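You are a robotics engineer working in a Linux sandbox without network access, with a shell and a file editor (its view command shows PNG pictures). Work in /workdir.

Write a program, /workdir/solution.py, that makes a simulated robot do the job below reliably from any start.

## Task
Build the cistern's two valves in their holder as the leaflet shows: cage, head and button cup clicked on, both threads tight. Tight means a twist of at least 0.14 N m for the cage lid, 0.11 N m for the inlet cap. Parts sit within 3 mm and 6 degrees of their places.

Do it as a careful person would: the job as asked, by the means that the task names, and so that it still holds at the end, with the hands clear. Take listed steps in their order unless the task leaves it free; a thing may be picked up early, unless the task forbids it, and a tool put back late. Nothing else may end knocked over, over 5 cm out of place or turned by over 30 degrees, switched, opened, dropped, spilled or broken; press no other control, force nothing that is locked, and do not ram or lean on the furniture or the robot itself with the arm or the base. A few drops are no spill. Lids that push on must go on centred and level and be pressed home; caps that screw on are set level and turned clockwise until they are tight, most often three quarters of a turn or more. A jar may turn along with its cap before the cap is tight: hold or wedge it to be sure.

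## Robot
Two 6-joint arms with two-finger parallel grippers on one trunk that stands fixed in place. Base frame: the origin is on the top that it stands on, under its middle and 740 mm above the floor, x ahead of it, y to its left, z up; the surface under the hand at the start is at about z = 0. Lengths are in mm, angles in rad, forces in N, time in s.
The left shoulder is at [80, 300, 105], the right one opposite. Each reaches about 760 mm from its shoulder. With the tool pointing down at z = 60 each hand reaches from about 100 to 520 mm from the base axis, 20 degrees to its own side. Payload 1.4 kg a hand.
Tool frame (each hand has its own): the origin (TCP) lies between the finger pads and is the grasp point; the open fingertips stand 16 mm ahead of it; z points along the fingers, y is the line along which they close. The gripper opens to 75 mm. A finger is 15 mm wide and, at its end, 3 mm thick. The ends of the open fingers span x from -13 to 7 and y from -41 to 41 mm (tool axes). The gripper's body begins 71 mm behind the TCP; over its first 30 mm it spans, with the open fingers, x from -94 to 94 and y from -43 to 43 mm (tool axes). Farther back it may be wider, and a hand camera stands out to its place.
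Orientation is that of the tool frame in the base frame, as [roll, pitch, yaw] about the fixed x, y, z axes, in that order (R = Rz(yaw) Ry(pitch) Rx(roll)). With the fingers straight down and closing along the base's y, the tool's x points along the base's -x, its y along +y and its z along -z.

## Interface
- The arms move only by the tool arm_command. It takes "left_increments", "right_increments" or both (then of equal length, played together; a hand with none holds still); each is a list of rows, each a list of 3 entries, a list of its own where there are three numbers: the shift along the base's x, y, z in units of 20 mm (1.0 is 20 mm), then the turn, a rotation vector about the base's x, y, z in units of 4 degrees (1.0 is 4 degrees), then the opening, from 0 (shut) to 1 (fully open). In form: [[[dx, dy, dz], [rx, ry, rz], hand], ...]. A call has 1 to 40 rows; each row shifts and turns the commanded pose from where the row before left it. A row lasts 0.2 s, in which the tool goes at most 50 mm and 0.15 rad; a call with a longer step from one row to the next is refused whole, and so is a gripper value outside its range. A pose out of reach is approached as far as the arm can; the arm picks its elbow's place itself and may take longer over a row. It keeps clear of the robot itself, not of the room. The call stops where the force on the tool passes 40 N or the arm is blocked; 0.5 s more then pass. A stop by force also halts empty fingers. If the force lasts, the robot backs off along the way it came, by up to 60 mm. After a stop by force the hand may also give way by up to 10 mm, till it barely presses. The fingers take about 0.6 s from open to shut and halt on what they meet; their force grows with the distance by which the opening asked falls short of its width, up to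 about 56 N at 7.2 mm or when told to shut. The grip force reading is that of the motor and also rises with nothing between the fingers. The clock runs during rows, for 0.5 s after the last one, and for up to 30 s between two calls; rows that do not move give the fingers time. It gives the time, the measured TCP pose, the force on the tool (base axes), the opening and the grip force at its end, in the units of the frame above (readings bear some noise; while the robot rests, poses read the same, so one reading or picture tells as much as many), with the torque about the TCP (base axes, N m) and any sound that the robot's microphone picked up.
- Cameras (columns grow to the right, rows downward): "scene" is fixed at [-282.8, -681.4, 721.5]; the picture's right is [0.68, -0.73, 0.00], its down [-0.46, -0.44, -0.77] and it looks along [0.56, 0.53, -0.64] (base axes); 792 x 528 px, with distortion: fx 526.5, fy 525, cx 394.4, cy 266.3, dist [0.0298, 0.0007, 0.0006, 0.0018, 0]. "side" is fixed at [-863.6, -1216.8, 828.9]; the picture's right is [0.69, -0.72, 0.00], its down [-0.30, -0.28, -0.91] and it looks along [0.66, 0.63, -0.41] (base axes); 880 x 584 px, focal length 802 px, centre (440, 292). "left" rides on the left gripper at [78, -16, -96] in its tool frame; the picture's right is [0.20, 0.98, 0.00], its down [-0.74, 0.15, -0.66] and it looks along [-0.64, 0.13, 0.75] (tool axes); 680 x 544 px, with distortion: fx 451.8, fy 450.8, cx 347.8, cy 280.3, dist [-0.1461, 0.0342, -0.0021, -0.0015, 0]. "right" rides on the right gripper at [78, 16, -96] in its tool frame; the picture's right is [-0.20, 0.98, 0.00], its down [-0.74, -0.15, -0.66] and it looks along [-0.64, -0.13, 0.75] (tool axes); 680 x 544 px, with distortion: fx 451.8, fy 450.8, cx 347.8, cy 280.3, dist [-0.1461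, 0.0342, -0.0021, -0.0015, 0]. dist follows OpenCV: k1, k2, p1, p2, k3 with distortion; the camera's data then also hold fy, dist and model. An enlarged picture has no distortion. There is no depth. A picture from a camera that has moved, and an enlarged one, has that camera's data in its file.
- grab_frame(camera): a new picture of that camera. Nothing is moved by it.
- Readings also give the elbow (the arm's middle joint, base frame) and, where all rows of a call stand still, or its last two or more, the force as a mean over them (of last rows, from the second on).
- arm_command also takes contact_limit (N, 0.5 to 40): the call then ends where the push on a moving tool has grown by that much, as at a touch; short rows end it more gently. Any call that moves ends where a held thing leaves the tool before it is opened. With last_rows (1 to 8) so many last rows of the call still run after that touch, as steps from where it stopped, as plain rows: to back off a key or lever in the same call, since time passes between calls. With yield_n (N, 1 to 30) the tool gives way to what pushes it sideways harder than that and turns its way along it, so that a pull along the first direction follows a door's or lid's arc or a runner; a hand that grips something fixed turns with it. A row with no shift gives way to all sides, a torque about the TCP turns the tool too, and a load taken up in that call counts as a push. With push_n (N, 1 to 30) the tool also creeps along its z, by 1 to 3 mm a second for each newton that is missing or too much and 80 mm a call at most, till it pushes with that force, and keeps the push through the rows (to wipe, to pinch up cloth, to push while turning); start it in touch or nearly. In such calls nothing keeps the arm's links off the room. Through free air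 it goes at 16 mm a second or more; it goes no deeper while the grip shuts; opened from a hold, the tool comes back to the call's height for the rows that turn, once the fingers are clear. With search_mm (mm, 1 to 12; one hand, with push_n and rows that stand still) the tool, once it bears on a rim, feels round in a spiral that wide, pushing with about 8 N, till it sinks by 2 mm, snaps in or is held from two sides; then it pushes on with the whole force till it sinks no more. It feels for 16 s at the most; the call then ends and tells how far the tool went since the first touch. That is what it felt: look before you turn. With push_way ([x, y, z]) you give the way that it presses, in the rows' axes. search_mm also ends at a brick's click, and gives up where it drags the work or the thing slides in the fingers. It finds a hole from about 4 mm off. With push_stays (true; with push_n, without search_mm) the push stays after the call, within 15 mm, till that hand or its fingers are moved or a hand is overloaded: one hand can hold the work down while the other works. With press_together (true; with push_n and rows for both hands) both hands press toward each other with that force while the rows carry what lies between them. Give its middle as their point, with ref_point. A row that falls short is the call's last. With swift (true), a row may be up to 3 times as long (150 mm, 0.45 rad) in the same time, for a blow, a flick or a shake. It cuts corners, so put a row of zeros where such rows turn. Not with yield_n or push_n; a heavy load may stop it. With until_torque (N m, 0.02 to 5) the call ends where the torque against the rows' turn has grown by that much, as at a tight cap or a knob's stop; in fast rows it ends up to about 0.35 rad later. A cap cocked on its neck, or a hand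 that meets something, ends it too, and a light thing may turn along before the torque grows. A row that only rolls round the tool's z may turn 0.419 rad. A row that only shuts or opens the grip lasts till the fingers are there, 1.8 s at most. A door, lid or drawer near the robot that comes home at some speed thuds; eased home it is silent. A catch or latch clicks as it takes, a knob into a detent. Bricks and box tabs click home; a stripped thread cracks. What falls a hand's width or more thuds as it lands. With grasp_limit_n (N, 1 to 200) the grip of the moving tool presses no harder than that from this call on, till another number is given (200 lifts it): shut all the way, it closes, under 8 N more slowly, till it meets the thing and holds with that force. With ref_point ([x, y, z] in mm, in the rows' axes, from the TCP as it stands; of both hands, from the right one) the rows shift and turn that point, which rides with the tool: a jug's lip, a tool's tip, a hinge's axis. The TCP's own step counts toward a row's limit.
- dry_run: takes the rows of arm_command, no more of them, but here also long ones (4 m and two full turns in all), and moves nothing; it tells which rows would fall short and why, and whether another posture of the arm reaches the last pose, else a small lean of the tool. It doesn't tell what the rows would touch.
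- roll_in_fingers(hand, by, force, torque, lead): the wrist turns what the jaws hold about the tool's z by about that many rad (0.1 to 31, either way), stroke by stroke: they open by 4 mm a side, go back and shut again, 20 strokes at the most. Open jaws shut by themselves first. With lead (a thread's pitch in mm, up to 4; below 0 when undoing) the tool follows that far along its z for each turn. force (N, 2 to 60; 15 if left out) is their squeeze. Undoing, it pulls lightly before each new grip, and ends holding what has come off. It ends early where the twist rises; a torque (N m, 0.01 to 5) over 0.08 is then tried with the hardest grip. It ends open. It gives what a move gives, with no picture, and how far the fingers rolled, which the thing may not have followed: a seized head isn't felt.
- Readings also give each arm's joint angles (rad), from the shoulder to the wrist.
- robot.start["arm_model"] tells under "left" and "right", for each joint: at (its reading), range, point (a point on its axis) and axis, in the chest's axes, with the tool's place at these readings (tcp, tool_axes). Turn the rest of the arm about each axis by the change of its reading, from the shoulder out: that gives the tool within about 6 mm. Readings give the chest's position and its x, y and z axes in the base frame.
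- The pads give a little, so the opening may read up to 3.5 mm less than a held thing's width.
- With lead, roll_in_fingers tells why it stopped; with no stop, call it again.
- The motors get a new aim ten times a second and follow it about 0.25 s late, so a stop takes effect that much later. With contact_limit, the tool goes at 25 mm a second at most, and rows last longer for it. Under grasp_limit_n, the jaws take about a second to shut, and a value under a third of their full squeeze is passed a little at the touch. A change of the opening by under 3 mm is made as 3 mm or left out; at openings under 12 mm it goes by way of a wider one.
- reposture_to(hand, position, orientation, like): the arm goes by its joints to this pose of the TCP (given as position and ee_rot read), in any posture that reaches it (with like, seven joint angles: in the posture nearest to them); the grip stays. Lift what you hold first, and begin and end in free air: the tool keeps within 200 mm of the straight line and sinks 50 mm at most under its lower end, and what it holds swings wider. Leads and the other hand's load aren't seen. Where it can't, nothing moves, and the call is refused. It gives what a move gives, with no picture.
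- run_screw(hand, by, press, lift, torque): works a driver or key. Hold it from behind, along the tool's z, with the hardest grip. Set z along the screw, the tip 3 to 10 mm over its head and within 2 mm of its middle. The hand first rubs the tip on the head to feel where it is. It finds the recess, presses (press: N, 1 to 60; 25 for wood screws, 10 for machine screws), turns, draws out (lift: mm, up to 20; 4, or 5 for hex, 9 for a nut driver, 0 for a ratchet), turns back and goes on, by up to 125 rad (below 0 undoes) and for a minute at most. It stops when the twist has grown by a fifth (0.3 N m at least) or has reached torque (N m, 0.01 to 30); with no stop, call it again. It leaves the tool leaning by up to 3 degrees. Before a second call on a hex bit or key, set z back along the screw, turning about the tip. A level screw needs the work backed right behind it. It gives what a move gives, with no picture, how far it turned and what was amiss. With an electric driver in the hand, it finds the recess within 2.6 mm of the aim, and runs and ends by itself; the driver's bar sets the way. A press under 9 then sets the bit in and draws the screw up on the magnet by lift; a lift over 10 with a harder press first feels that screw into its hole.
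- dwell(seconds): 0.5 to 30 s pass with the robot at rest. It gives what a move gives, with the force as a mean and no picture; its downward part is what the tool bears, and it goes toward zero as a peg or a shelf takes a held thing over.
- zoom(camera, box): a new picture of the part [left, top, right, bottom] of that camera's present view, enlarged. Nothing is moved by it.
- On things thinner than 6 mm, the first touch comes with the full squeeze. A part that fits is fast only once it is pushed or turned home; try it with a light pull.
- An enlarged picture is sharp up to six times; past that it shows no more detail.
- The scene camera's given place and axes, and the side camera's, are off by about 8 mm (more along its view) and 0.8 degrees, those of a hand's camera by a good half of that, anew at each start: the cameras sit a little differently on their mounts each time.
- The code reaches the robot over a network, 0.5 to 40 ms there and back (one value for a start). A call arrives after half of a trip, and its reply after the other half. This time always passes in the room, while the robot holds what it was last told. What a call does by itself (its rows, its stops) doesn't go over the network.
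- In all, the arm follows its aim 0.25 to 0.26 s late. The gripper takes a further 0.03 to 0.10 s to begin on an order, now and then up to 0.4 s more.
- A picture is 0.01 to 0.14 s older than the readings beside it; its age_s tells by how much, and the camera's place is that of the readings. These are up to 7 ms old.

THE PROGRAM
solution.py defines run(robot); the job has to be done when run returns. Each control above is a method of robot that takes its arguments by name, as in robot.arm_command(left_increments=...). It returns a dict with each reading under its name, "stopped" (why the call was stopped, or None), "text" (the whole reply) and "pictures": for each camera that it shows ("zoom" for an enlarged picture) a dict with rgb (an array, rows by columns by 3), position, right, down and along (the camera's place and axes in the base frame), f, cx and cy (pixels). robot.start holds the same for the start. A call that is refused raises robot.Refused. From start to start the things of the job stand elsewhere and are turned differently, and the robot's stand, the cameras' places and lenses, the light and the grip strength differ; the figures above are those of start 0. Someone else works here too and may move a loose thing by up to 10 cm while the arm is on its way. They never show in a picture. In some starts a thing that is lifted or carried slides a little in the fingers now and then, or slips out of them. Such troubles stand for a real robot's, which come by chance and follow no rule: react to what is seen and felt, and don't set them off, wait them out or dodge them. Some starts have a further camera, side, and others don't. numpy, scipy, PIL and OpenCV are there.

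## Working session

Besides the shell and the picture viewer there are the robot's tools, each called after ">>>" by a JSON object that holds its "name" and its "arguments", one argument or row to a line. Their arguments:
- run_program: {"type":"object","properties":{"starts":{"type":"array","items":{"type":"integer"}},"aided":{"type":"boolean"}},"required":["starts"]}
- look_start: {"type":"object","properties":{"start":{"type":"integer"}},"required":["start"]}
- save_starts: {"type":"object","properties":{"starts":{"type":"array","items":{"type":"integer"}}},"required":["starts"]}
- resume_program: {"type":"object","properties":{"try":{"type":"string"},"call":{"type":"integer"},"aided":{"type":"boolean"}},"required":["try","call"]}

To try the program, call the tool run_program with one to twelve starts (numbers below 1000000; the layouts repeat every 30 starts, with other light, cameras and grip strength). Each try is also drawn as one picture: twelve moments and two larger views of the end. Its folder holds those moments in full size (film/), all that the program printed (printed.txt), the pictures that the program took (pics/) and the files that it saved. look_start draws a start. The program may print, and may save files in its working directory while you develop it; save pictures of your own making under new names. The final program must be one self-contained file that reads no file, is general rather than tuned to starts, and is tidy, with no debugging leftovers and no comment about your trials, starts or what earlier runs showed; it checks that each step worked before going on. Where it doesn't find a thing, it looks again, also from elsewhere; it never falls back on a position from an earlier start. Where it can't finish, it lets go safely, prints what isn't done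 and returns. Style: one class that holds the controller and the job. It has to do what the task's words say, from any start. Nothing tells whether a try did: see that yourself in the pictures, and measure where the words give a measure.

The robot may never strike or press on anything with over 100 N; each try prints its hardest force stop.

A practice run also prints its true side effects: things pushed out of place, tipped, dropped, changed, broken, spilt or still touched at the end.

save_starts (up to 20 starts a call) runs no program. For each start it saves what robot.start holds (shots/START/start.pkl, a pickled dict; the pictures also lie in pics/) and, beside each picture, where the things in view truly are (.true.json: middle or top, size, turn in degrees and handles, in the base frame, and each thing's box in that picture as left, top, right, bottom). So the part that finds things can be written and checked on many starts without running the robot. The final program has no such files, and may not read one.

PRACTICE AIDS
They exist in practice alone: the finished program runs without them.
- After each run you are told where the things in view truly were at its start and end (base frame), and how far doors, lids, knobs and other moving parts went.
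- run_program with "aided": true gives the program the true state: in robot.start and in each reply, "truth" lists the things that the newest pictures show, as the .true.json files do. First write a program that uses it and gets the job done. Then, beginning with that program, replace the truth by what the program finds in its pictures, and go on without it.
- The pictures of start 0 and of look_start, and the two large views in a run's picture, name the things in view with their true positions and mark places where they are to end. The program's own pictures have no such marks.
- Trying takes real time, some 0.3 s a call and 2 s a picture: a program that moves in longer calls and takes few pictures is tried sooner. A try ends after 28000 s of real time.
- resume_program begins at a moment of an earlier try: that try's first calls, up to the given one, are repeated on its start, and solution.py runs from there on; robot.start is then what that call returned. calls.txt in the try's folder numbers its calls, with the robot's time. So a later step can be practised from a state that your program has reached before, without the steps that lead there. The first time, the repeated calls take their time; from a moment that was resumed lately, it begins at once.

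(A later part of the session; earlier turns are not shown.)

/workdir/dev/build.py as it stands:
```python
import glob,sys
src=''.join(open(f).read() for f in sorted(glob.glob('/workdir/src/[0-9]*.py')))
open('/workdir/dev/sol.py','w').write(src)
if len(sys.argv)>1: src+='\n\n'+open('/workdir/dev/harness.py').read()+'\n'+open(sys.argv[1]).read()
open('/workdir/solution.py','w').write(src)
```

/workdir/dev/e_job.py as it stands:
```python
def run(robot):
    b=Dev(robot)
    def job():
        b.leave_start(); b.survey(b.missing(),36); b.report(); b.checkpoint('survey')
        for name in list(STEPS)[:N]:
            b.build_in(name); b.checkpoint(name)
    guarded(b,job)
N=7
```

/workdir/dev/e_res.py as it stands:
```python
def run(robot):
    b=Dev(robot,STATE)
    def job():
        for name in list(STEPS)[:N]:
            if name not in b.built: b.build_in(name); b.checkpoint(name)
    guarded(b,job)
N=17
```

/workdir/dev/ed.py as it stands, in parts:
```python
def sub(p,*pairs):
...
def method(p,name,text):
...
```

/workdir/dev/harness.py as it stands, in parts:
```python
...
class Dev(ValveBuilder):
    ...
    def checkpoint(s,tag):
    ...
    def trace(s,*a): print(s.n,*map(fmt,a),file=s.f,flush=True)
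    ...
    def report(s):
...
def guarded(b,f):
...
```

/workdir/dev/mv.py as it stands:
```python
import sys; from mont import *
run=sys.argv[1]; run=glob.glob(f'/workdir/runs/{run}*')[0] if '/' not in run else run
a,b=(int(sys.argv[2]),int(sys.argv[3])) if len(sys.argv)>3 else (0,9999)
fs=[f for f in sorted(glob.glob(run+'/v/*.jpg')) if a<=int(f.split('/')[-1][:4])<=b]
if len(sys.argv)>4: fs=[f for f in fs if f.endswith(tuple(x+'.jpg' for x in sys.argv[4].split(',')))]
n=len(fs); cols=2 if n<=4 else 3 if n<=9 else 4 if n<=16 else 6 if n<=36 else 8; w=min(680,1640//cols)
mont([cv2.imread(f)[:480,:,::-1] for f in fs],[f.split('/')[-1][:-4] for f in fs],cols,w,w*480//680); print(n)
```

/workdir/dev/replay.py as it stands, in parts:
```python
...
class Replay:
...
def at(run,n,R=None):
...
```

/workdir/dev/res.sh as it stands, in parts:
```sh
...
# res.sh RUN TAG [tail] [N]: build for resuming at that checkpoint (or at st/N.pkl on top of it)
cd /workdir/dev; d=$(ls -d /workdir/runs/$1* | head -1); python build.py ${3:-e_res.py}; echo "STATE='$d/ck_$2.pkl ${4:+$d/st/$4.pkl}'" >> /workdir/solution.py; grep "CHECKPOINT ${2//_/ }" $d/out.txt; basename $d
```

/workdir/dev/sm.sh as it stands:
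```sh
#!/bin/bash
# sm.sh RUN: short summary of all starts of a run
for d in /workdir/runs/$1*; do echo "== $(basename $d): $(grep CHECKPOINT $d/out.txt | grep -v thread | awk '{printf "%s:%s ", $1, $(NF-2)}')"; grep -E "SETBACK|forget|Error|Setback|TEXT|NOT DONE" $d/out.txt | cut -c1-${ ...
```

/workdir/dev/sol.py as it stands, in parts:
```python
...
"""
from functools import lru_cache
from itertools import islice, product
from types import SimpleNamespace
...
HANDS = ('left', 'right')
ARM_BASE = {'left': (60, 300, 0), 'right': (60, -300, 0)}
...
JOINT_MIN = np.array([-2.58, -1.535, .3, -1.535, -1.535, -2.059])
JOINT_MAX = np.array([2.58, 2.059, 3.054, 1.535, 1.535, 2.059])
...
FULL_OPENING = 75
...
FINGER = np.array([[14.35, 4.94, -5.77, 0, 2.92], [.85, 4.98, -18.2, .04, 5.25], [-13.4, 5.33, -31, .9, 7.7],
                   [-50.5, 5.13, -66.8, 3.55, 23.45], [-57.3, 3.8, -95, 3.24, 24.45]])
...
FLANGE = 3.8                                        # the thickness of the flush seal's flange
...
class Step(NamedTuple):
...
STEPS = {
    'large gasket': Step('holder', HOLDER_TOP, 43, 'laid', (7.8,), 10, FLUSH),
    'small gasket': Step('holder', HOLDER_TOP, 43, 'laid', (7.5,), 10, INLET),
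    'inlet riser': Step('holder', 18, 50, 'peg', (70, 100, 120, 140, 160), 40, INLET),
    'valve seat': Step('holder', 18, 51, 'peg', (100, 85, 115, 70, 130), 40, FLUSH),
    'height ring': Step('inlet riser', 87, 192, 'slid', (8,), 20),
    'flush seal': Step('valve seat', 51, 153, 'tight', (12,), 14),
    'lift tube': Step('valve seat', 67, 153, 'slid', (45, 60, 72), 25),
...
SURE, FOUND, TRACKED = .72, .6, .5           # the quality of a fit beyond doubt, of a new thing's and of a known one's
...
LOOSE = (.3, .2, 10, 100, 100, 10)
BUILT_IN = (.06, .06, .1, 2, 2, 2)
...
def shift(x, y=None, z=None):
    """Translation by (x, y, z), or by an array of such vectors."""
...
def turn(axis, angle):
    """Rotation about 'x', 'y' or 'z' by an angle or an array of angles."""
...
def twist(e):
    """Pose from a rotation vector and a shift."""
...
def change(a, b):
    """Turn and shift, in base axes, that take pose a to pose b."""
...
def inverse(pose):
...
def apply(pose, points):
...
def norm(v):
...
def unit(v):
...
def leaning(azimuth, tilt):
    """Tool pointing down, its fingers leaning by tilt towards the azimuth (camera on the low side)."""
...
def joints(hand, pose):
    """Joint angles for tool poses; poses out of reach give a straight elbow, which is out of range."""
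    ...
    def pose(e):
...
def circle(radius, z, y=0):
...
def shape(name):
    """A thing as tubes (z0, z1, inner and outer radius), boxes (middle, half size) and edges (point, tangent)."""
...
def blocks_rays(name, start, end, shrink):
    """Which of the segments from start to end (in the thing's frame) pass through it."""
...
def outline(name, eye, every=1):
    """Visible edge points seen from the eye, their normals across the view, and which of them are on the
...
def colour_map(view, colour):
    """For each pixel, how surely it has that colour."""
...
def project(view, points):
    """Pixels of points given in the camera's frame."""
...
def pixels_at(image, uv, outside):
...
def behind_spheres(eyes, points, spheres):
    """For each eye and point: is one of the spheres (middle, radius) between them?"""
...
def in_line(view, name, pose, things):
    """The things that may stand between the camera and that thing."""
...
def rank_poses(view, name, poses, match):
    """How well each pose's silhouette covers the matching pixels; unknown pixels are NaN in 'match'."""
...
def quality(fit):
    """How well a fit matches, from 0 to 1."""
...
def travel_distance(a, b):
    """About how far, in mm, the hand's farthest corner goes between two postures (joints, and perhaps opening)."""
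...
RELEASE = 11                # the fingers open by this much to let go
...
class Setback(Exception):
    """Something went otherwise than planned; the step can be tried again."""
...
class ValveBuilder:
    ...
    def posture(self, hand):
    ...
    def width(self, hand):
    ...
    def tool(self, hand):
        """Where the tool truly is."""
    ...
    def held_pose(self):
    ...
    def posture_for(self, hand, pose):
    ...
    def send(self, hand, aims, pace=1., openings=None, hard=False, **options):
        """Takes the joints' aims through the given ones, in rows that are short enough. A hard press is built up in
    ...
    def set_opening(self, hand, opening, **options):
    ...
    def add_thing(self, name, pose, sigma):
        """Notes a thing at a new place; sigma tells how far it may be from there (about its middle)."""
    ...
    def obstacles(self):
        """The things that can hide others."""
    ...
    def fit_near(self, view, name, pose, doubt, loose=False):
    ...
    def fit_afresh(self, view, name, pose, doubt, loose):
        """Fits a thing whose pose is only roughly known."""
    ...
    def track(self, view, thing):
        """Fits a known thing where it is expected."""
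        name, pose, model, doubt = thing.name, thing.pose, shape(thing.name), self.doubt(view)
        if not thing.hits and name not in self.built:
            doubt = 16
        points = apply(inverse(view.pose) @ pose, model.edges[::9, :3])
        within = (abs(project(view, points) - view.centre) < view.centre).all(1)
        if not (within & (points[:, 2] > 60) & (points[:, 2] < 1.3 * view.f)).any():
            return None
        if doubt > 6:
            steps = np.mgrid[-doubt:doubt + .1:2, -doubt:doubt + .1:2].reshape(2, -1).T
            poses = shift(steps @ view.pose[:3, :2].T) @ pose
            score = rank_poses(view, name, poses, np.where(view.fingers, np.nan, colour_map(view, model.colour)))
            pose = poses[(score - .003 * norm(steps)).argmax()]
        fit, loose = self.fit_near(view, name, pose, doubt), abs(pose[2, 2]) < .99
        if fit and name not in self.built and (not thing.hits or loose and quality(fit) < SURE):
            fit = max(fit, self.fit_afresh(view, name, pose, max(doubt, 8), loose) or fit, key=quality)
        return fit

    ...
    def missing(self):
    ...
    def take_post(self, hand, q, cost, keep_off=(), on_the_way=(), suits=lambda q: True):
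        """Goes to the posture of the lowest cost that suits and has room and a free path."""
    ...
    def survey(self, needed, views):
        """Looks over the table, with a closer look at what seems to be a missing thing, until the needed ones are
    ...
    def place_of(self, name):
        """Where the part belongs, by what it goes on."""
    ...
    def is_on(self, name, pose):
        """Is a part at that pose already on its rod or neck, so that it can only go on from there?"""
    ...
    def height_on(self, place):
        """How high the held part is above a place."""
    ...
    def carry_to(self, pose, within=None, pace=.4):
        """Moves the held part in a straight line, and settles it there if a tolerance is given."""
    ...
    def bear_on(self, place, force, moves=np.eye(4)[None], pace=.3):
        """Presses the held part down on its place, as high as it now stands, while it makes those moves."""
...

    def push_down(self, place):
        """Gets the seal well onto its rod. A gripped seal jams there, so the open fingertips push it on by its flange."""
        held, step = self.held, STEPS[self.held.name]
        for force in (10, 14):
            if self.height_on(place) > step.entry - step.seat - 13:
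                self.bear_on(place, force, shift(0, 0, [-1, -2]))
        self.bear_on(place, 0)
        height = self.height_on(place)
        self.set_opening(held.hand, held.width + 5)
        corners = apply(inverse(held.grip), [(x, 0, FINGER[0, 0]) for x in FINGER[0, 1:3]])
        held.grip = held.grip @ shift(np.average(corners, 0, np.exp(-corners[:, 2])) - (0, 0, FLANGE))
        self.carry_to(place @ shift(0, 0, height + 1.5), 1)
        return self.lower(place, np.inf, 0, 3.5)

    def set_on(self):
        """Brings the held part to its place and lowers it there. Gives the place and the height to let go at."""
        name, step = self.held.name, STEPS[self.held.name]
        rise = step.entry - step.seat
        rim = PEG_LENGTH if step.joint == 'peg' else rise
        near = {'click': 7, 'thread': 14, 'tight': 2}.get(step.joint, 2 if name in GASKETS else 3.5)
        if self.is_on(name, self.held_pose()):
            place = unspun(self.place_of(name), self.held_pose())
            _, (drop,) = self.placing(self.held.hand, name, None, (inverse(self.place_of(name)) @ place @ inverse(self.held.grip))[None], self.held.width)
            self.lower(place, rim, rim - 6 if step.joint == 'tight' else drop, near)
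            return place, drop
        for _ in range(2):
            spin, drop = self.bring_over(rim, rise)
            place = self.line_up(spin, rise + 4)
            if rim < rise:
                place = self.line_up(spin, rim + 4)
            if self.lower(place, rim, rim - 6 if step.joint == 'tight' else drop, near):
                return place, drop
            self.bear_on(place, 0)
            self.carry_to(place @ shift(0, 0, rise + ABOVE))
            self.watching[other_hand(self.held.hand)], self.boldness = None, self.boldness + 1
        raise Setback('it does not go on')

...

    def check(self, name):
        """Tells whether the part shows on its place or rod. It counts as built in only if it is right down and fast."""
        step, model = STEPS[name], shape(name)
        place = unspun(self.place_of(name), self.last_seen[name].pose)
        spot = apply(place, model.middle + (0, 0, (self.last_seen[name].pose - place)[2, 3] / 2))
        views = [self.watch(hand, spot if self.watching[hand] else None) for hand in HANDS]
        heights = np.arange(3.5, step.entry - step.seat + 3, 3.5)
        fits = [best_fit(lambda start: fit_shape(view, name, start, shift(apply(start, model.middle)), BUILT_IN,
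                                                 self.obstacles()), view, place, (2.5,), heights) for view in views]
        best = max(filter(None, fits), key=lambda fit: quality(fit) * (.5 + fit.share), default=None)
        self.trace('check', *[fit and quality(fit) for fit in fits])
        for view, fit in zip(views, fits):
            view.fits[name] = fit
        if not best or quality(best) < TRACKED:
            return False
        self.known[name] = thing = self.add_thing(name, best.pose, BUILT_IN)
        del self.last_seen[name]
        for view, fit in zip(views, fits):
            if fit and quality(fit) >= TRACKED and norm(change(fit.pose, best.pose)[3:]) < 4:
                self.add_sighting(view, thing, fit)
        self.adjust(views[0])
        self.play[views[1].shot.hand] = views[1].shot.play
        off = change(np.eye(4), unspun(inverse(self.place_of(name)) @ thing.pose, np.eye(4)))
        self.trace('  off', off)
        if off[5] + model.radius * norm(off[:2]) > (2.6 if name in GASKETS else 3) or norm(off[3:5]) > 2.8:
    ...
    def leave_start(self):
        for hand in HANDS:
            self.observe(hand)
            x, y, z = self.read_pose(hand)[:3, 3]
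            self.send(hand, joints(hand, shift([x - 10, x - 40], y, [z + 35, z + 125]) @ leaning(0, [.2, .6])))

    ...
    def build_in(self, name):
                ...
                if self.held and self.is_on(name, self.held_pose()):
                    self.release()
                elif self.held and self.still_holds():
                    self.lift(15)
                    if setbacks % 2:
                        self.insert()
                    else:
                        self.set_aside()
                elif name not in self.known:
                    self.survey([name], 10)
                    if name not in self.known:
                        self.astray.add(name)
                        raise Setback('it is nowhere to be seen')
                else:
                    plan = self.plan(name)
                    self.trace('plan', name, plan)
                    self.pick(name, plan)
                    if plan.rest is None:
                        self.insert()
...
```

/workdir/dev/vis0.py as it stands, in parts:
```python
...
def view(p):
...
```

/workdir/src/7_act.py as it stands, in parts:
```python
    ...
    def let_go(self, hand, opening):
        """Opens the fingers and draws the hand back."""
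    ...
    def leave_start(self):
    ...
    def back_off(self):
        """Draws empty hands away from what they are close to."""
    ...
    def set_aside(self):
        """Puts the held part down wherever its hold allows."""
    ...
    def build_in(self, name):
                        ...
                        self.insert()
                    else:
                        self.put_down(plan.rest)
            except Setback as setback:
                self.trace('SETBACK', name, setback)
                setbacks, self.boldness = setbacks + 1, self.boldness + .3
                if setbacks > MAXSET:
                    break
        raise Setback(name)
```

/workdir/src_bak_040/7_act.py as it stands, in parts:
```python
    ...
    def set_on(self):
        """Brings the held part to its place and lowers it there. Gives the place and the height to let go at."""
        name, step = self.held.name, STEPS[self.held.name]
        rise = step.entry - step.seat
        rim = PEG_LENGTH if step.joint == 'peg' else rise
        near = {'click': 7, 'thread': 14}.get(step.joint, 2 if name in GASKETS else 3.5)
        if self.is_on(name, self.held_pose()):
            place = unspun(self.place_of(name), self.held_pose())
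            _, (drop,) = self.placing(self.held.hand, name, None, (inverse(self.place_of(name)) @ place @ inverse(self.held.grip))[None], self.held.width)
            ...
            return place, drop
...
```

View /workdir/pics/m1.png

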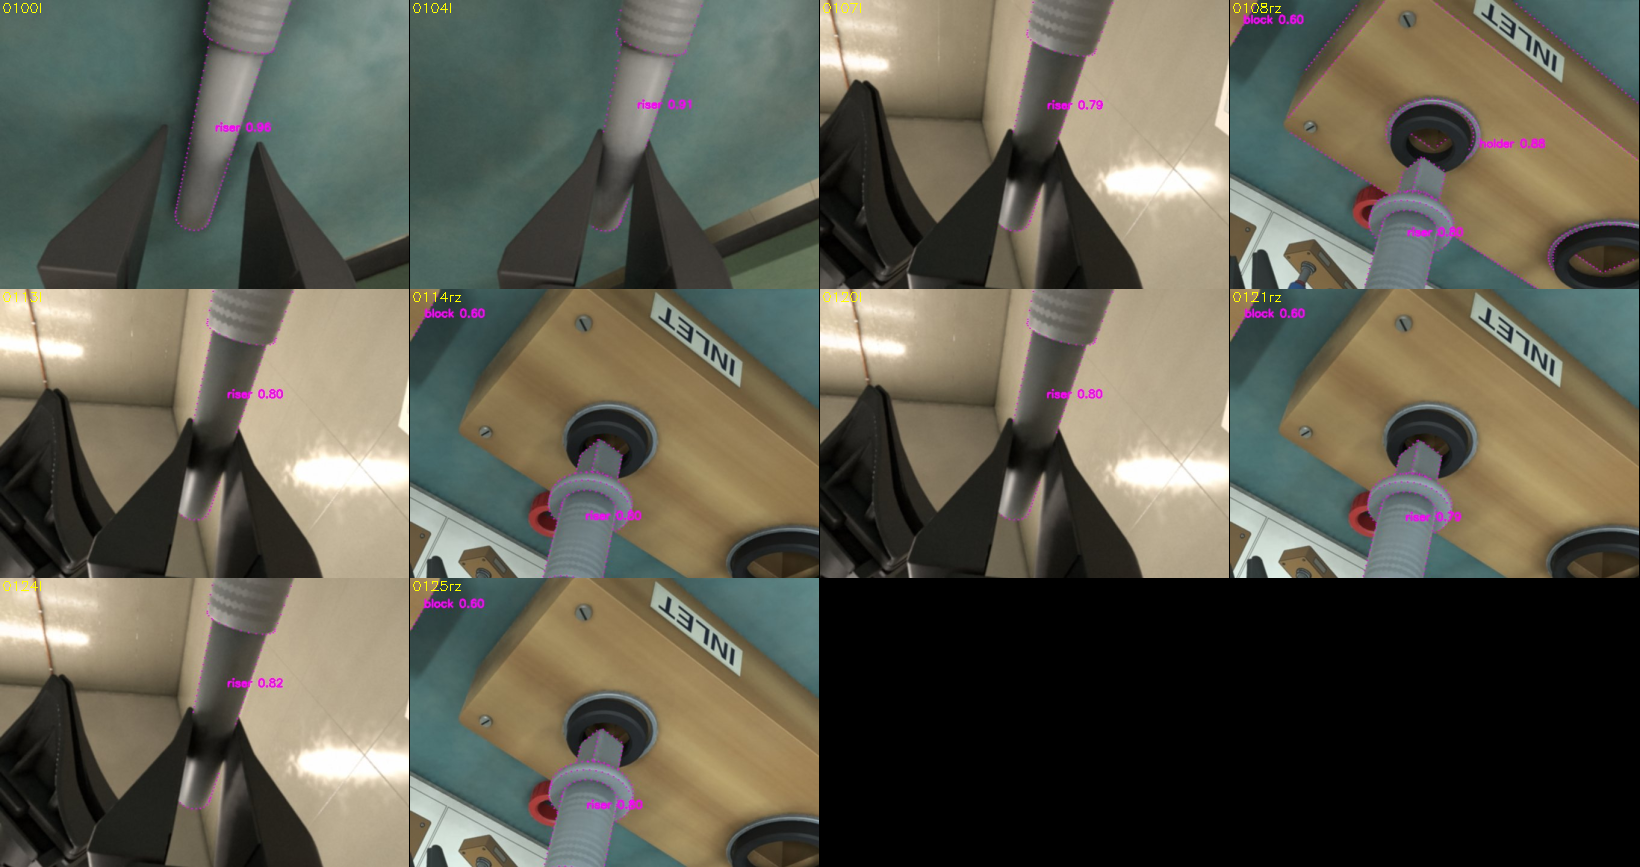

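```bash
cd /workdir/dev; export OMP_NUM_THREADS=1; cat > t45.py <<'EOF'
from replay import *
R=Replay('044_start8')
for n in (108,114,121):
    b,v=at('044_start8',n,R)
    for name in ('holder','small gasket'):
        t=b.known[name]; pose=t.pose; model=shape(name)
        pixel=norm(apply(inverse(v.pose)@pose,model.middle))/v.f
        pts,nor,rim=outline(name,apply(inverse(pose),v.pose[:3,3]),1)
        P=apply(pose,pts); oth=in_line(v,name,pose,b.obstacles())
        uv=project(v,apply(inverse(v.pose),P)); fing=pixels_at(v.fingers.view(np.uint8),uv,2)
        print(n,name,'pixel %.2f'%pixel,len(pts),rim.sum(),'inpic',(fing==0).sum(),(rim&(fing==0)).sum(),'arm',behind_spheres(v.pose[:3,3],P,v.arm)[fing==0].sum(),[(o.name,int(blocks_rays(o.name,apply(inverse(o.pose),P+1.5*unit(v.pose[:3,3]-P)),apply(inverse(o.pose),v.pose[:3,3]),-.3)[fing==0].sum())) for o in oth],'fing',v.fingers.mean())
        f=b.track(v,t); print('   ',f and quality(f))
EOF
python t45.py
```

```text
108 holder pixel 0.39 1269 470 inpic 891 275 arm 17 [('height ring', 0), ('flush block', 0), ('flush seal', 0), ('lift tube', 0), ('large gasket', 110), ('small gasket', 96), ('inlet riser', 45), ('leaflet', 0)] fing 0.03375876956287102
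    0.8842330433602057
108 small gasket pixel 0.34 363 230 inpic 363 230 arm 0 [('holder', 0), ('inlet riser', 34), ('leaflet', 0)] fing 0.03375876956287102
    None
114 holder pixel 0.38 1269 470 inpic 894 263 arm 56 [('height ring', 0), ('flush block', 0), ('flush seal', 0), ('lift tube', 0), ('large gasket', 112), ('small gasket', 97), ('inlet riser', 77), ('leaflet', 0)] fing 0.02265785213167836
    None
114 small gasket pixel 0.34 363 230 inpic 363 230 arm 0 [('holder', 0), ('inlet riser', 102), ('leaflet', 0)] fing 0.02265785213167836
    None
121 holder pixel 0.38 1269 470 inpic 894 263 arm 52 [('height ring', 0), ('flush block', 0), ('flush seal', 0), ('lift tube', 0), ('large gasket', 112), ('small gasket', 97), ('inlet riser', 77), ('leaflet', 0)] fing 0.02265785213167836
    None
121 small gasket pixel 0.34 363 230 inpic 363 230 arm 0 [('holder', 0), ('inlet riser', 103), ('leaflet', 0)] fing 0.02265785213167836
    None
```

```bash
cd /workdir/dev; export OMP_NUM_THREADS=1; python - <<'EOF'
from ed import *
sub('5','''        within = (abs(project(view, points) - view.centre) < view.centre).all(1)
        if not (within & (points[:, 2] > 60) & (points[:, 2] < 1.3 * view.f)).any():
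''','''        within = pixels_at(view.fingers.view(np.uint8), project(view, points), 2) < 2
        if not (within & (points[:, 2] > 60) & (points[:, 2] < 1.3 * view.f)).any():
''')
EOF
python build.py e_job.py; python t45.py | cut -c1-60; python - <<'EOF'
from replay import *
b,v=at('044_start8',114); print(v.centre,v.f,v.image.shape)
EOF
```

```text
108 holder pixel 0.39 1269 470 inpic 891 275 arm 17 [('heigh
    0.8842330433602057
108 small gasket pixel 0.34 363 230 inpic 363 230 arm 0 [('h
    0.7525171971151642
114 holder pixel 0.38 1269 470 inpic 894 263 arm 56 [('heigh
    0.8917704443811334
114 small gasket pixel 0.34 363 230 inpic 363 230 arm 0 [('h
    0.7676312386344264
121 holder pixel 0.38 1269 470 inpic 894 263 arm 52 [('heigh
    0.8893873282124418
121 small gasket pixel 0.34 363 230 inpic 363 230 arm 0 [('h
    0.777102292481322
[ 48.2 580. ] 1040.7 (545, 680, 3)
```

```bash
cd /workdir/dev; export OMP_NUM_THREADS=1; cp -r ../src ../src_bak_044; python - <<'EOF'
from ed import *
method('7','lower','''
    def lower(self, place, rim, goal, near, force=0):
        """Lowers the held part past the rim of its place to the goal, or until it stops near that, with as much force
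        as it needs. Where it catches on the rim, it is raised a little and tried slightly aside."""
        held, joint = self.held, STEPS[self.held.name].joint
        aside, tries, stalled, way = place, 0, False, self.rng.uniform(0, 7)
        wiggle = np.array([0, .06, 0, -.06, 0] if joint == 'peg' else [0])
        while (height := self.height_on(place)) > goal + .7:
            at_rim = height > rim - 6
            stride = 0 if stalled else min(5 if abs(height - rim) < 6 else 15, height - goal + 2)
            if stalled:
                self.bear_on(aside, force, turn('z', wiggle * (1 + tries / 3) if at_rim else [0]))
            elif force:
                self.bear_on(aside, force, shift(0, 0, [-stride / 2, -stride]))
            else:
                self.carry_to(aside @ shift(0, 0, height - stride), pace=.15)
            x, y, z = (inverse(place) @ self.held_pose())[:3, 3]
            self.trace('  lower', force, np.array([x, y, z]), self.width(held.hand))
            stalled, short = z > height - 1.5, z - height + stride
            if np.hypot(x, y) > 6 + force / 4 + max(short, 0) / 2:
                return False
            if not stalled:
                force = 0 if at_rim else min(max(force + short / 2, 0), 28) * (force > 0)
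                held.drag = force
            elif z < goal + near and (force or not at_rim):
                break
            elif force < (8 if at_rim else 28 if joint in ('tight', 'slid') else 12):
                force += 4
            elif tries == 4 or not at_rim:
                return False
            else:
                aside = place @ shift(apply(turn('z', way + 2.4 * tries), (.5 + .3 * tries, 0, 0)))
                self.bear_on(place, 0)
                self.carry_to(aside @ shift(0, 0, rim + 3), 1)
                tries, force, stalled = tries + 1, 0, False
        return True
''')
method('7','push_down','''
    def push_down(self, place):
        """Pushes the seal down its rod. It jams where it is squeezed, so it is started with the grip eased and then
        pushed on by the open fingertips on its flange."""
        held, rise = self.held, STEPS[self.held.name].entry - STEPS[self.held.name].seat
        self.set_opening(held.hand, held.width - 2, grasp_limit_n=200)
        if self.height_on(place) > rise - 2:
            self.carry_to(place @ shift(0, 0, rise - 3), pace=.15)
        for force in (2, 5, 8, 11, 14, 17):
            x, y, z = (inverse(place) @ self.held_pose())[:3, 3]
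            self.trace('  start', force, np.array([x, y, z]), self.width(held.hand))
            if z < rise - 10:
                break
            if np.hypot(x, y) > 3.5 + force / 5:
                return False
            self.bear_on(place, force, shift(0, 0, [-1.5]))
        self.bear_on(place, 2)
        self.set_opening(held.hand, held.width + 5)
        corners = apply(inverse(held.grip), [(x, 0, FINGER[0, 0]) for x in FINGER[0, 1:3]])
        held.grip = held.grip @ shift(np.average(corners, 0, np.exp(-corners[:, 2])) - (0, 0, FLANGE))
        return self.lower(place, np.inf, 0, 3.5, 6)
''')
sub('7',"""        near = {'click': 7, 'thread': 14, 'tight': 2}.get(""","""        near = {'click': 7, 'thread': 14}.get(""",
"""            self.lower(place, rim, rim - 6 if step.joint == 'tight' else drop, near)
            return place, drop
        for _""","""            if step.joint != 'tight':
                self.lower(place, rim, drop, near)
            return place, drop
        for _""",
"""            if self.lower(place, rim, rim - 6 if step.joint == 'tight' else drop, near):""","""            if step.joint == 'tight' or self.lower(place, rim, drop, near):""",
"""            self.send(hand, joints(hand, shift([x - 10, x - 40], y, [z + 35, z + 125]) @ leaning(0, [.2, .6])))""",
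"""            q = joints(hand, shift([x - 10, x - 40], y, [z + 35, z + 125]) @ leaning(0, [.2, .6]))
            self.send(hand, np.clip(q, JOINT_MIN + .06, JOINT_MAX - .06))""",
"""        best = max(filter(None, fits), key=lambda fit: quality(fit) * (.5 + fit.share), default=None)
        self.trace('check', *[fit and quality(fit) for fit in fits])
""","""        self.trace('check', *[fit and quality(fit) for fit in fits])
        needed, sigma = TRACKED, BUILT_IN
        if not any(fit and quality(fit) >= needed for fit in fits):
            needed, sigma, fits = FOUND, LOOSE, self.fit_askew(views, name, place)
            self.trace('askew', *[fit and quality(fit) for fit in fits])
        best = max(filter(None, fits), key=lambda fit: quality(fit) * (.5 + fit.share), default=None)
""",
"""        if not best or quality(best) < TRACKED:
            return False
        self.known[name] = thing = self.add_thing(name, best.pose, BUILT_IN)""","""        if not best or quality(best) < needed:
            return False
        self.known[name] = thing = self.add_thing(name, best.pose, sigma)""",
"""    def check(self, name):""",'''    def fit_askew(self, views, name, place):
        """For each view, the best fit of a part that may sit high, aside or tilted on its place."""
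        step, model = STEPS[name], shape(name)
        x, y, z = np.mgrid[-12:12.1:3, -12:12.1:3, 0:step.entry - step.seat + 9:3].reshape(3, -1)
        tilts = twist(np.c_[np.r_[[(0, 0)], circle(.2, 0)[:, :2], circle(.45, 0)[:, :2]], np.zeros((18, 4))])
        poses = ((place @ shift(model.middle) @ shift(x, y, z))[:, None] @ tilts @ shift(-model.middle)).reshape(-1, 4, 4)
        score = sum(rank_poses(view, name, poses, np.where(view.fingers, np.nan, colour_map(view, model.colour)))
                    for view in views)
        return [max(filter(None, (self.fit_near(view, name, pose, 4, True) for pose in poses[np.argsort(-score)[:24:3]])),
                    key=quality, default=None) for view in views]

    def check(self, name):''',
"""                elif name not in self.known:
                    self.survey([name], 10)
                    if name not in self.known:""","""                elif name not in self.known or 'holder' not in self.known:
                    self.survey([name, 'holder'], 10)
                    if name not in self.known:""")
sub('1',"""'tight', (12,), 14)""","""'tight', (12,), 10)""")
EOF
sed -i 's/^N=7/N=17/' e_job.py; python build.py e_job.py; python - <<'EOF'
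from replay import *
import time
print(circle(.2,0).shape,circle(.45,0).shape)
R=Replay('044_start7'); print([(l['n'],l['control']) for l in R.shots if 315<l['n']<332])
b,v1=at('044_start7',321,R); b2,v2=at('044_start7',322,R)
name='flush seal'; place=b2.place_of(name); t=time.time(); fs=b2.fit_askew([v1,v2],name,place); print(time.time()-t)
for f in fs: print(f and (quality(f),change(place,f.pose)))
EOF
```

```text
(8, 6) (9, 6)
[(321, 'zoom'), (322, 'grab_frame'), (325, 'grab_frame'), (328, 'grab_frame'), (329, 'zoom'), (330, 'zoom')]
0.44379448890686035
(np.float64(0.32678232335281393), array([ 0.23, -0.46, -0.03, -0.3 , -3.2 , 97.43]))
(np.float64(0.4979768519505805), array([ 0.36, -0.55,  0.02, -0.08, -1.81, 97.88]))
```

```bash
cd /workdir/dev; python mv.py 044_start7 321 330
```

```text
6
```

View /workdir/pics/m1.png

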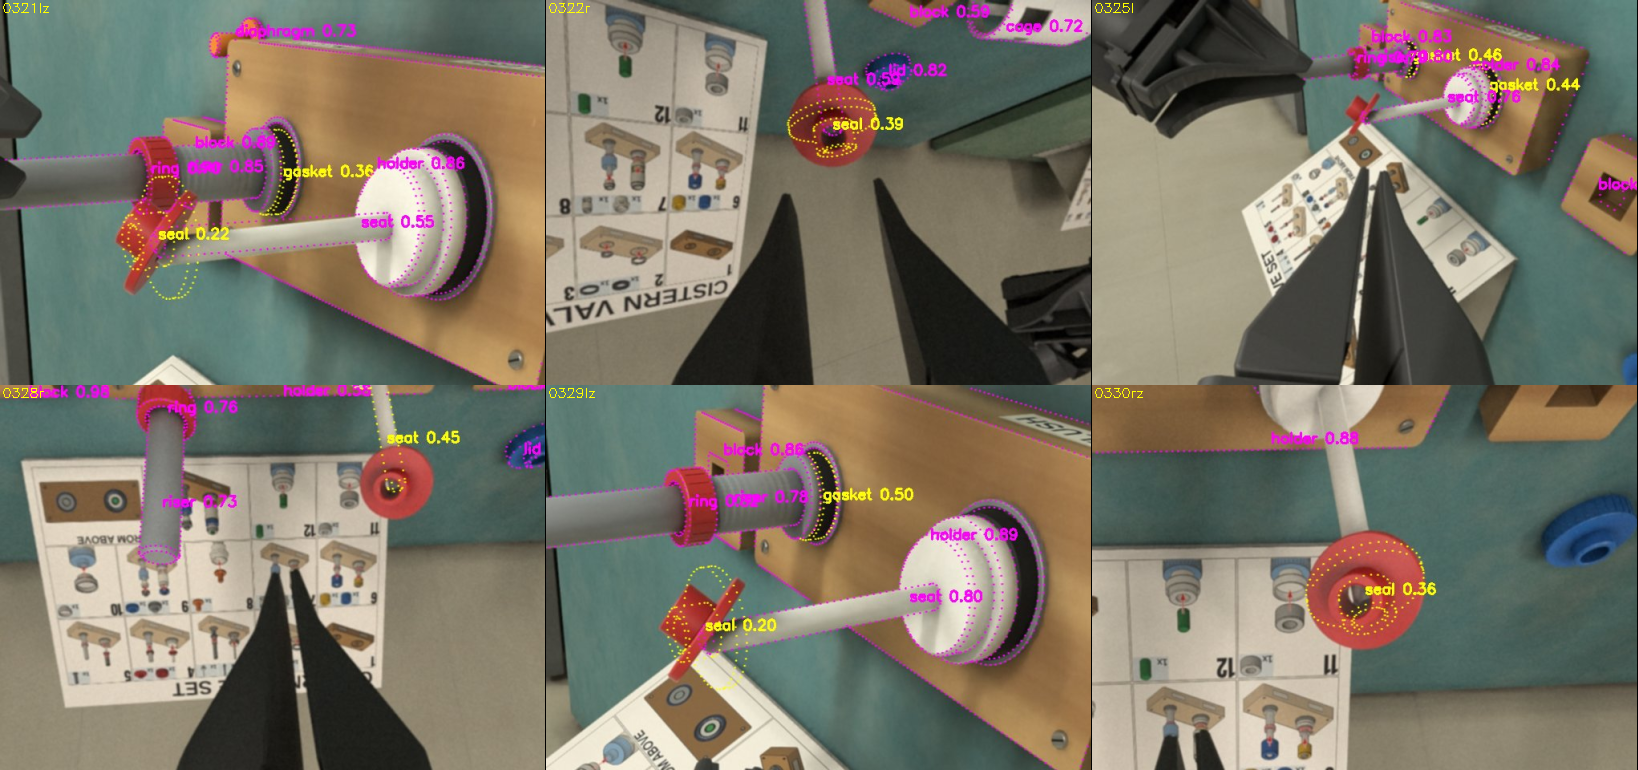

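```bash
cd /workdir/dev; export OMP_NUM_THREADS=1; python - <<'EOF'
from ed import *
method('7','fit_askew','''
    def fit_askew(self, views, name, place):
        """For each view, the best fit of a part that may sit high, aside or tilted on its place."""
        step, model = STEPS[name], shape(name)
        x, y, z = np.mgrid[-12:12.1:3, -12:12.1:3, 0:step.entry - step.seat + 9:3].reshape(3, -1)
        tilts = twist(np.vstack([circle(tilt, 0) * (1, 1, 0, 0, 0, 0) for tilt in (.1, .35, .65)]))
        poses = ((place @ shift(model.middle) @ shift(x, y, z))[:, None] @ tilts @ shift(-model.middle)).reshape(-1, 4, 4)
        score = sum(rank_poses(view, name, poses, np.where(view.fingers, np.nan, colour_map(view, model.colour)))
                    for view in views)
        return [max(filter(None, (self.fit_afresh(view, name, pose, 4, True) for pose in poses[np.argsort(-score)[:24:4]])),
                    key=quality, default=None) for view in views]
''')
s=open('/workdir/src/7_act.py').read()
s=s.replace("        raise Setback(name)\n","        raise Setback(f'the {name} could not be built in')\n")
s+='''
    def withdraw(self):
        """Takes both hands up and back from the work."""
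        self.back_off()
        for hand in HANDS:
            pool = self.viewpoints[hand]
            home = np.add(ARM_BASE[hand], (200, 0, 350))
            self.take_post(hand, pool.q, norm(pool.cameras[:, :3, 3] - home) + travel_distance(pool.q, self.posture(hand)) / 5)

    def empty_hand(self):
        """Lets go of a part that could not be built in, where it cannot fall."""
        held = self.held
        if held and not self.is_on(held.name, self.held_pose()):
            with suppress(Setback):
                return self.set_aside()
            self.send(held.hand, self.posture_for(held.hand, shift(0, 0, [-20, -40, -60]) @ self.tool(held.hand)), contact_limit=6)

    def build(self):
        with suppress(Setback):
            self.leave_start()
        with suppress(Setback):
            self.survey(self.missing(), 36)
        self.report(); self.checkpoint('survey')
        self.go_on()

    def go_on(self):
        try:
            for name in STEPS:
                if name not in self.built: self.build_in(name); self.checkpoint(name)
        except Setback as setback:
            print(f'Stopped: {setback}. Not done:', ', '.join(name for name in STEPS if name not in self.built))
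            self.trace('NOT DONE', setback)
            with suppress(Setback):
                self.empty_hand()
        with suppress(Setback):
            if self.held:
                self.let_go(self.held.hand, min(self.held.width + RELEASE, FULL_OPENING))
        with suppress(Setback):
            self.withdraw()
'''
open('/workdir/src/7_act.py','w').write(s)
sub('1','from functools import lru_cache\n','from contextlib import suppress\nfrom functools import lru_cache\n')
open('e_job.py','w').write("def run(robot):\n    b=Dev(robot); guarded(b,b.build)\n")
open('e_res.py','w').write("def run(robot):\n    b=Dev(robot,STATE); guarded(b,b.go_on)\n")
EOF
python build.py e_job.py; python -c "import sol"
```

```text
(no output)
```

>>> {"name": "run_program", "arguments": {
  "starts": [0,4,5,7]
}}

```text
start 0: the program ran to its end; ended at 301 s after 163 calls; force stops 0; side effects: none; picture: runs/045_start0/film.png
truly, at the start (base frame, mm): large gasket middle [198.0, -135.0, 6.0], turned -62.0 degrees; valve seat middle [247.0, 14.0, 77.0], turned 14.0 degrees; flush seal middle [334.0, 36.0, 8.0], turned -93.0 degrees; lift tube middle [415.0, 126.0, 43.0], turned 67.0 degrees; flush float middle [440.0, 231.0, 18.0], turned -125.0 degrees; full flush ring middle [247.0, 126.0, 11.0], turned -36.0 degrees; half flush stud middle [319.0, 87.0, 16.0], turned 14.0 degrees; inlet riser middle [446.0, -315.0, 16.0], turned 94.0 degrees; inlet float middle [281.0, -268.0, 24.0], turned -86.0 degrees; inlet diaphragm middle [326.0, -367.0, 14.0], turned 156.0 degrees; valve cage middle [550.0, 87.0, 60.0], turned -113.0 degrees; cage lid middle [147.0, 3.0, 14.0], turned -155.0 degrees; button cup middle [182.0, 286.0, 14.0], turned 56.0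 degrees; inlet head middle [468.0, -180.0, 19.0], turned 122.0 degrees; inlet cap middle [181.0, -568.0, 15.0], turned 107.0 degrees; riser holder middle [420.0, -385.0, 13.0], turned -90.0 degrees
truly, at the end (base frame, mm): large gasket middle [391.0, -27.0, 28.0], turned -8.0 degrees; valve seat middle [247.0, 14.0, 77.0], turned 14.0 degrees; flush seal middle [334.0, 36.0, 8.0], turned -93.0 degrees; lift tube middle [415.0, 126.0, 43.0], turned 67.0 degrees; flush float middle [440.0, 231.0, 18.0], turned -125.0 degrees; full flush ring middle [247.0, 126.0, 11.0], turned -36.0 degrees; half flush stud middle [319.0, 87.0, 16.0], turned 14.0 degrees; small gasket middle [467.0, -45.0, 5.0], turned 133.0 degrees; inlet riser middle [446.0, -315.0, 16.0], turned 94.0 degrees; height ring middle [278.0, -131.0, 7.0], turned 122.0 degrees; inlet float middle [281.0, -268.0, 24.0], turned -86.0 degrees; inlet diaphragm middle [326.0, -367.0, 14.0], turned 156.0 degrees; valve cage middle [550.0, 87.0, 60.0], turned -113.0 degrees; cage lid middle [147.0, 3.0, 14.0], turned -155.0 degrees; button cup middle [182.0, 286.0, 14.0], turned 56.0 degrees; inlet head middle [468.0, -180.0, 19.0], turned 122.0 degrees
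Stopped: the large gasket could not be built in. Not done: large gasket, small gasket, inlet riser, valve seat, height ring, flush seal, lift tube, inlet float, flush float, inlet head, valve cage, inlet diaphragm, inlet cap, cage lid, button cup, full flush ring, half flush stud

start 4: the program ran to its end; ended at 464 s after 378 calls; force stops 0; side effects: none; picture: runs/045_start4/film.png
truly, at the start (base frame, mm): large gasket middle [212.0, 576.0, 6.0], turned 11.0 degrees; valve seat middle [540.0, 519.0, 77.0], turned 18.0 degrees; flush seal middle [247.0, 148.0, 8.0], turned 154.0 degrees; lift tube middle [477.0, 267.0, 43.0], turned 103.0 degrees; flush float middle [103.0, 453.0, 18.0], turned -133.0 degrees; full flush ring middle [295.0, 689.0, 11.0], turned -129.0 degrees; half flush stud middle [58.0, 595.0, 16.0], turned 113.0 degrees; small gasket middle [200.0, 355.0, 5.0], turned -61.0 degrees; inlet riser middle [262.0, 289.0, 16.0], turned 27.0 degrees; height ring middle [168.0, 167.0, 7.0], turned 31.0 degrees; inlet float middle [386.0, -22.0, 24.0], turned 98.0 degrees; inlet diaphragm middle [178.0, 82.0, 14.0], turned -26.0 degrees; valve cage middle [355.0, 589.0, 28.0], turned 162.0 degrees; cage lid middle [577.0, 698.0, 14.0], turned -132.0 degrees; button cup middle [260.0, 441.0, 14.0], turned 35.0 degrees; inlet head middle [283.0, 50.0, 19.0], turned -54.0 degrees
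truly, at the end (base frame, mm): large gasket middle [390.0, 345.0, 46.0], turned -17.0 degrees; valve seat middle [244.0, 261.0, 25.0], turned 126.0 degrees; flush seal middle [185.0, 216.0, 19.0], turned -47.0 degrees; lift tube middle [477.0, 267.0, 43.0], turned 103.0 degrees; flush float middle [103.0, 453.0, 18.0], turned -133.0 degrees; full flush ring middle [295.0, 689.0, 11.0], turned -129.0 degrees; half flush stud middle [58.0, 595.0, 16.0], turned 113.0 degrees; small gasket middle [389.0, 210.0, 45.0], turned -144.0 degrees; inlet riser middle [389.0, 210.0, 114.0], turned -92.0 degrees; height ring middle [389.0, 210.0, 112.0], turned 118.0 degrees; inlet float middle [386.0, -22.0, 24.0], turned 98.0 degrees; inlet diaphragm middle [178.0, 82.0, 14.0], turned -26.0 degrees; valve cage middle [355.0, 589.0, 28.0], turned 162.0 degrees; cage lid middle [577.0, 698.0, 14.0], turned -132.0 degrees; button cup middle [260.0, 441.0, 14.0], turned 35.0 degrees; inlet head middle [283.0, 50.0, 19.0], turned -54.0 degrees
Stopped: the flush seal could not be built in. Not done: flush seal, lift tube, inlet float, flush float, inlet head, valve cage, inlet diaphragm, inlet cap, cage lid, button cup, full flush ring, half flush stud

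start 5: the program ran to its end; ended at 291 s after 191 calls; force stops 0; side effects: none; picture: runs/045_start5/film.png
truly, at the start (base frame, mm): large gasket middle [127.0, 203.0, 6.0], turned 131.0 degrees; valve seat middle [458.0, 235.0, 77.0], turned 177.0 degrees; flush seal middle [246.0, 305.0, 8.0], turned -21.0 degrees; lift tube middle [420.0, 408.0, 43.0], turned 17.0 degrees; flush float middle [156.0, 390.0, 18.0], turned 114.0 degrees; full flush ring middle [331.0, 406.0, 11.0], turned 125.0 degrees; half flush stud middle [198.0, 130.0, 16.0], turned -129.0 degrees; small gasket middle [163.0, 58.0, 5.0], turned -1.0 degrees; inlet riser middle [416.0, -321.0, 16.0], turned 84.0 degrees; height ring middle [197.0, -249.0, 7.0], turned 97.0 degrees; inlet float middle [113.0, -115.0, 24.0], turned -32.0 degrees; inlet diaphragm middle [250.0, -45.0, 14.0], turned 94.0 degrees; valve cage middle [335.0, 541.0, 28.0], turned 0.0 degrees; cage lid middle [558.0, 491.0, 14.0], turned 162.0 degrees; button cup middle [590.0, 360.0, 14.0], turned 75.0 degrees; inlet head middle [326.0, -171.0, 19.0], turned -167.0 degrees
truly, at the end (base frame, mm): large gasket middle [390.0, 146.0, 47.0], turned 128.0 degrees; valve seat middle [458.0, 235.0, 77.0], turned 178.0 degrees; flush seal middle [246.0, 305.0, 8.0], turned -21.0 degrees; lift tube middle [420.0, 408.0, 43.0], turned 17.0 degrees; flush float middle [156.0, 390.0, 18.0], turned 114.0 degrees; full flush ring middle [331.0, 406.0, 11.0], turned 125.0 degrees; half flush stud middle [198.0, 130.0, 16.0], turned -129.0 degrees; small gasket middle [390.0, 9.0, 46.0], turned -57.0 degrees; inlet riser middle [390.0, 10.0, 115.0], turned 93.0 degrees; height ring middle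 [197.0, -249.0, 7.0], turned 97.0 degrees; inlet float middle [113.0, -115.0, 24.0], turned -32.0 degrees; inlet diaphragm middle [250.0, -45.0, 14.0], turned 94.0 degrees; valve cage middle [335.0, 541.0, 28.0], turned 0.0 degrees; cage lid middle [558.0, 491.0, 14.0], turned 162.0 degrees; button cup middle [590.0, 360.0, 14.0], turned 75.0 degrees; inlet head middle [326.0, -171.0, 19.0], turned -167.0 degrees
Stopped: the valve seat could not be built in. Not done: valve seat, height ring, flush seal, lift tube, inlet float, flush float, inlet head, valve cage, inlet diaphragm, inlet cap, cage lid, button cup, full flush ring, half flush stud

start 7: the program ran to its end; ended at 850 s after 687 calls; force stops 0; side effects: none; picture: runs/045_start7/film.png
truly, at the start (base frame, mm): large gasket middle [226.0, -100.0, 6.0], turned 43.0 degrees; valve seat middle [61.0, -86.0, 77.0], turned -2.0 degrees; flush seal middle [178.0, -276.0, 8.0], turned -164.0 degrees; lift tube middle [276.0, 52.0, 43.0], turned -175.0 degrees; flush float middle [170.0, -372.0, 18.0], turned 111.0 degrees; full flush ring middle [263.0, -302.0, 11.0], turned -80.0 degrees; half flush stud middle [158.0, -23.0, 16.0], turned 6.0 degrees; small gasket middle [257.0, -420.0, 5.0], turned 167.0 degrees; inlet riser middle [401.0, -594.0, 16.0], turned -112.0 degrees; height ring middle [515.0, -284.0, 7.0], turned -99.0 degrees; inlet float middle [155.0, -664.0, 24.0], turned 45.0 degrees; inlet diaphragm middle [340.0, -497.0, 14.0], turned -129.0 degrees; valve cage middle [380.0, 15.0, 28.0], turned 107.0 degrees; cage lid middle [551.0, -4.0, 14.0], turned -113.0 degrees; button cup middle [144.0, -191.0, 14.0], turned 143.0 degrees; inlet head middle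 [92.0, -482.0, 19.0], turned 96.0 degrees
truly, at the end (base frame, mm): large gasket middle [390.0, -255.0, 46.0], turned 49.0 degrees; valve seat middle [390.0, -255.0, 95.0], turned 90.0 degrees; flush seal middle [390.0, -255.0, 77.0], turned -148.0 degrees; lift tube middle [390.0, -254.0, 128.0], turned 85.0 degrees; flush float middle [390.0, -254.0, 107.0], turned -45.0 degrees; full flush ring middle [263.0, -302.0, 11.0], turned -80.0 degrees; half flush stud middle [158.0, -23.0, 16.0], turned 6.0 degrees; small gasket middle [391.0, -390.0, 45.0], turned -140.0 degrees; inlet riser middle [390.0, -390.0, 114.0], turned 86.0 degrees; height ring middle [390.0, -390.0, 112.0], turned -57.0 degrees; inlet float middle [390.0, -389.0, 143.0], turned 71.0 degrees; inlet diaphragm middle [389.0, -390.0, 232.0], turned -167.0 degrees; valve cage middle [390.0, -255.0, 119.0], turned 158.0 degrees; cage lid middle [551.0, -4.0, 14.0], turned -113.0 degrees; button cup middle [144.0, -191.0, 14.0], turned 143.0 degrees; inlet head middle [390.0, -390.0, 211.0], turned 165.0 degrees
Stopped: the inlet cap could not be built in. Not done: inlet cap, cage lid, button cup, full flush ring, half flush stud
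```

```bash
cd /workdir; dev/sm.sh 045
```

```text
== 045_start0: 40:survey 
80 SETBACK large gasket it is not on its place
100 SETBACK large gasket it is nowhere to be seen
120 SETBACK large gasket it is nowhere to be seen
141 SETBACK large gasket it is nowhere to be seen
161 SETBACK large gasket it is nowhere to be seen
161 NOT DONE the large gasket could not be built in
== 045_start4: 22:survey 47:gasket 73:gasket 134:riser 180:seat 210:ring 
75 forget inlet riser
75 SETBACK inlet riser it does not look as expected
246 SETBACK flush seal it is not right down
287 TEXT heard: thud
297 SETBACK flush seal it is not on its place
311 forget flush seal
311 SETBACK flush seal it does not look as expected
361 TEXT heard: thud
368 SETBACK flush seal it is not on its place
376 SETBACK flush seal no hand can take it
376 NOT DONE the flush seal could not be built in
== 045_start5: 18:survey 56:gasket 86:gasket 133:riser 
24 TEXT right hand out of reach, approached as far as the arm can: row 5 (row 5: the arm would meet the robot's body; short by 9.0 mm and 0.0 rad)
25 SETBACK large gasket the arm cannot get there
138 forget valve seat
138 SETBACK valve seat it does not look as expected
159 SETBACK valve seat it is nowhere to be seen
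168 forget valve seat
168 SETBACK valve seat it does not look as expected
183 forget valve seat
183 SETBACK valve seat it does not look as expected
189 forget valve seat
189 SETBACK valve seat it does not look as expected
189 NOT DONE the valve seat could not be built in
== 045_start7: 22:survey 54:gasket 83:gasket 149:riser 206:seat 240:ring 313:seal 358:tube 392:float 435:float 473:head 519:cage 548:diaphragm 
56 forget small gasket
56 SETBACK small gasket it is no longer where it was
467 TEXT heard: snap
513 TEXT heard: snap
522 forget inlet diaphragm
524 SETBACK inlet diaphragm it is no longer where it was
640 SETBACK inlet cap the place is out of reach
661 SETBACK inlet cap it is nowhere to be seen
681 SETBACK inlet cap it is nowhere to be seen
685 SETBACK inlet cap no hand can take it
685 SETBACK inlet cap no hand can take it
685 NOT DONE the inlet cap could not be built in
```

```bash
cd /workdir; sed -n '2,60p' runs/045_start0/out.txt | cut -c1-140 | head -40; cd dev; python mv.py 045_start0 44 80
```

```text
40 CHECKPOINT survey t62 c11
40 plan large gasket cost 0.4 left h11 t35 open 31 rest None
49 gripped 6.80 7.00 6.90
51  held l 0.89 dg 0.3d 1.4 
54  held l 0.90 rz 0.85 dg 0.2d 1.8 off 0.3d 1.0 -0.4 29.0
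58  held l 0.88 rz 0.81 dg 0.1d 1.0 off 0.1d -1.3 0.4 6.2
61  held l 0.90 rz 0.82 dg 0.0d 0.9 off 0.1d -1.1 -0.5 7.8
65  held l 0.89 rz 0.79 dg 0.0d 0.2 off 0.3d -0.1 -0.4 7.0
66   lower 0 [-0.3 -1.2  2.2] 6.80
67   lower 0 [ 1.  -0.7 -0.9] 6.50
68 down -0.62 0.00
72 check 0.13 0.13
72 askew 0.20 0.23
80 check 0.14 0.13
80 askew 0.14 0.24
80 SETBACK large gasket it is not on its place
100 SETBACK large gasket it is nowhere to be seen
120 SETBACK large gasket it is nowhere to be seen
141 SETBACK large gasket it is nowhere to be seen
161 SETBACK large gasket it is nowhere to be seen
161 NOT DONE the large gasket could not be built in
17
```

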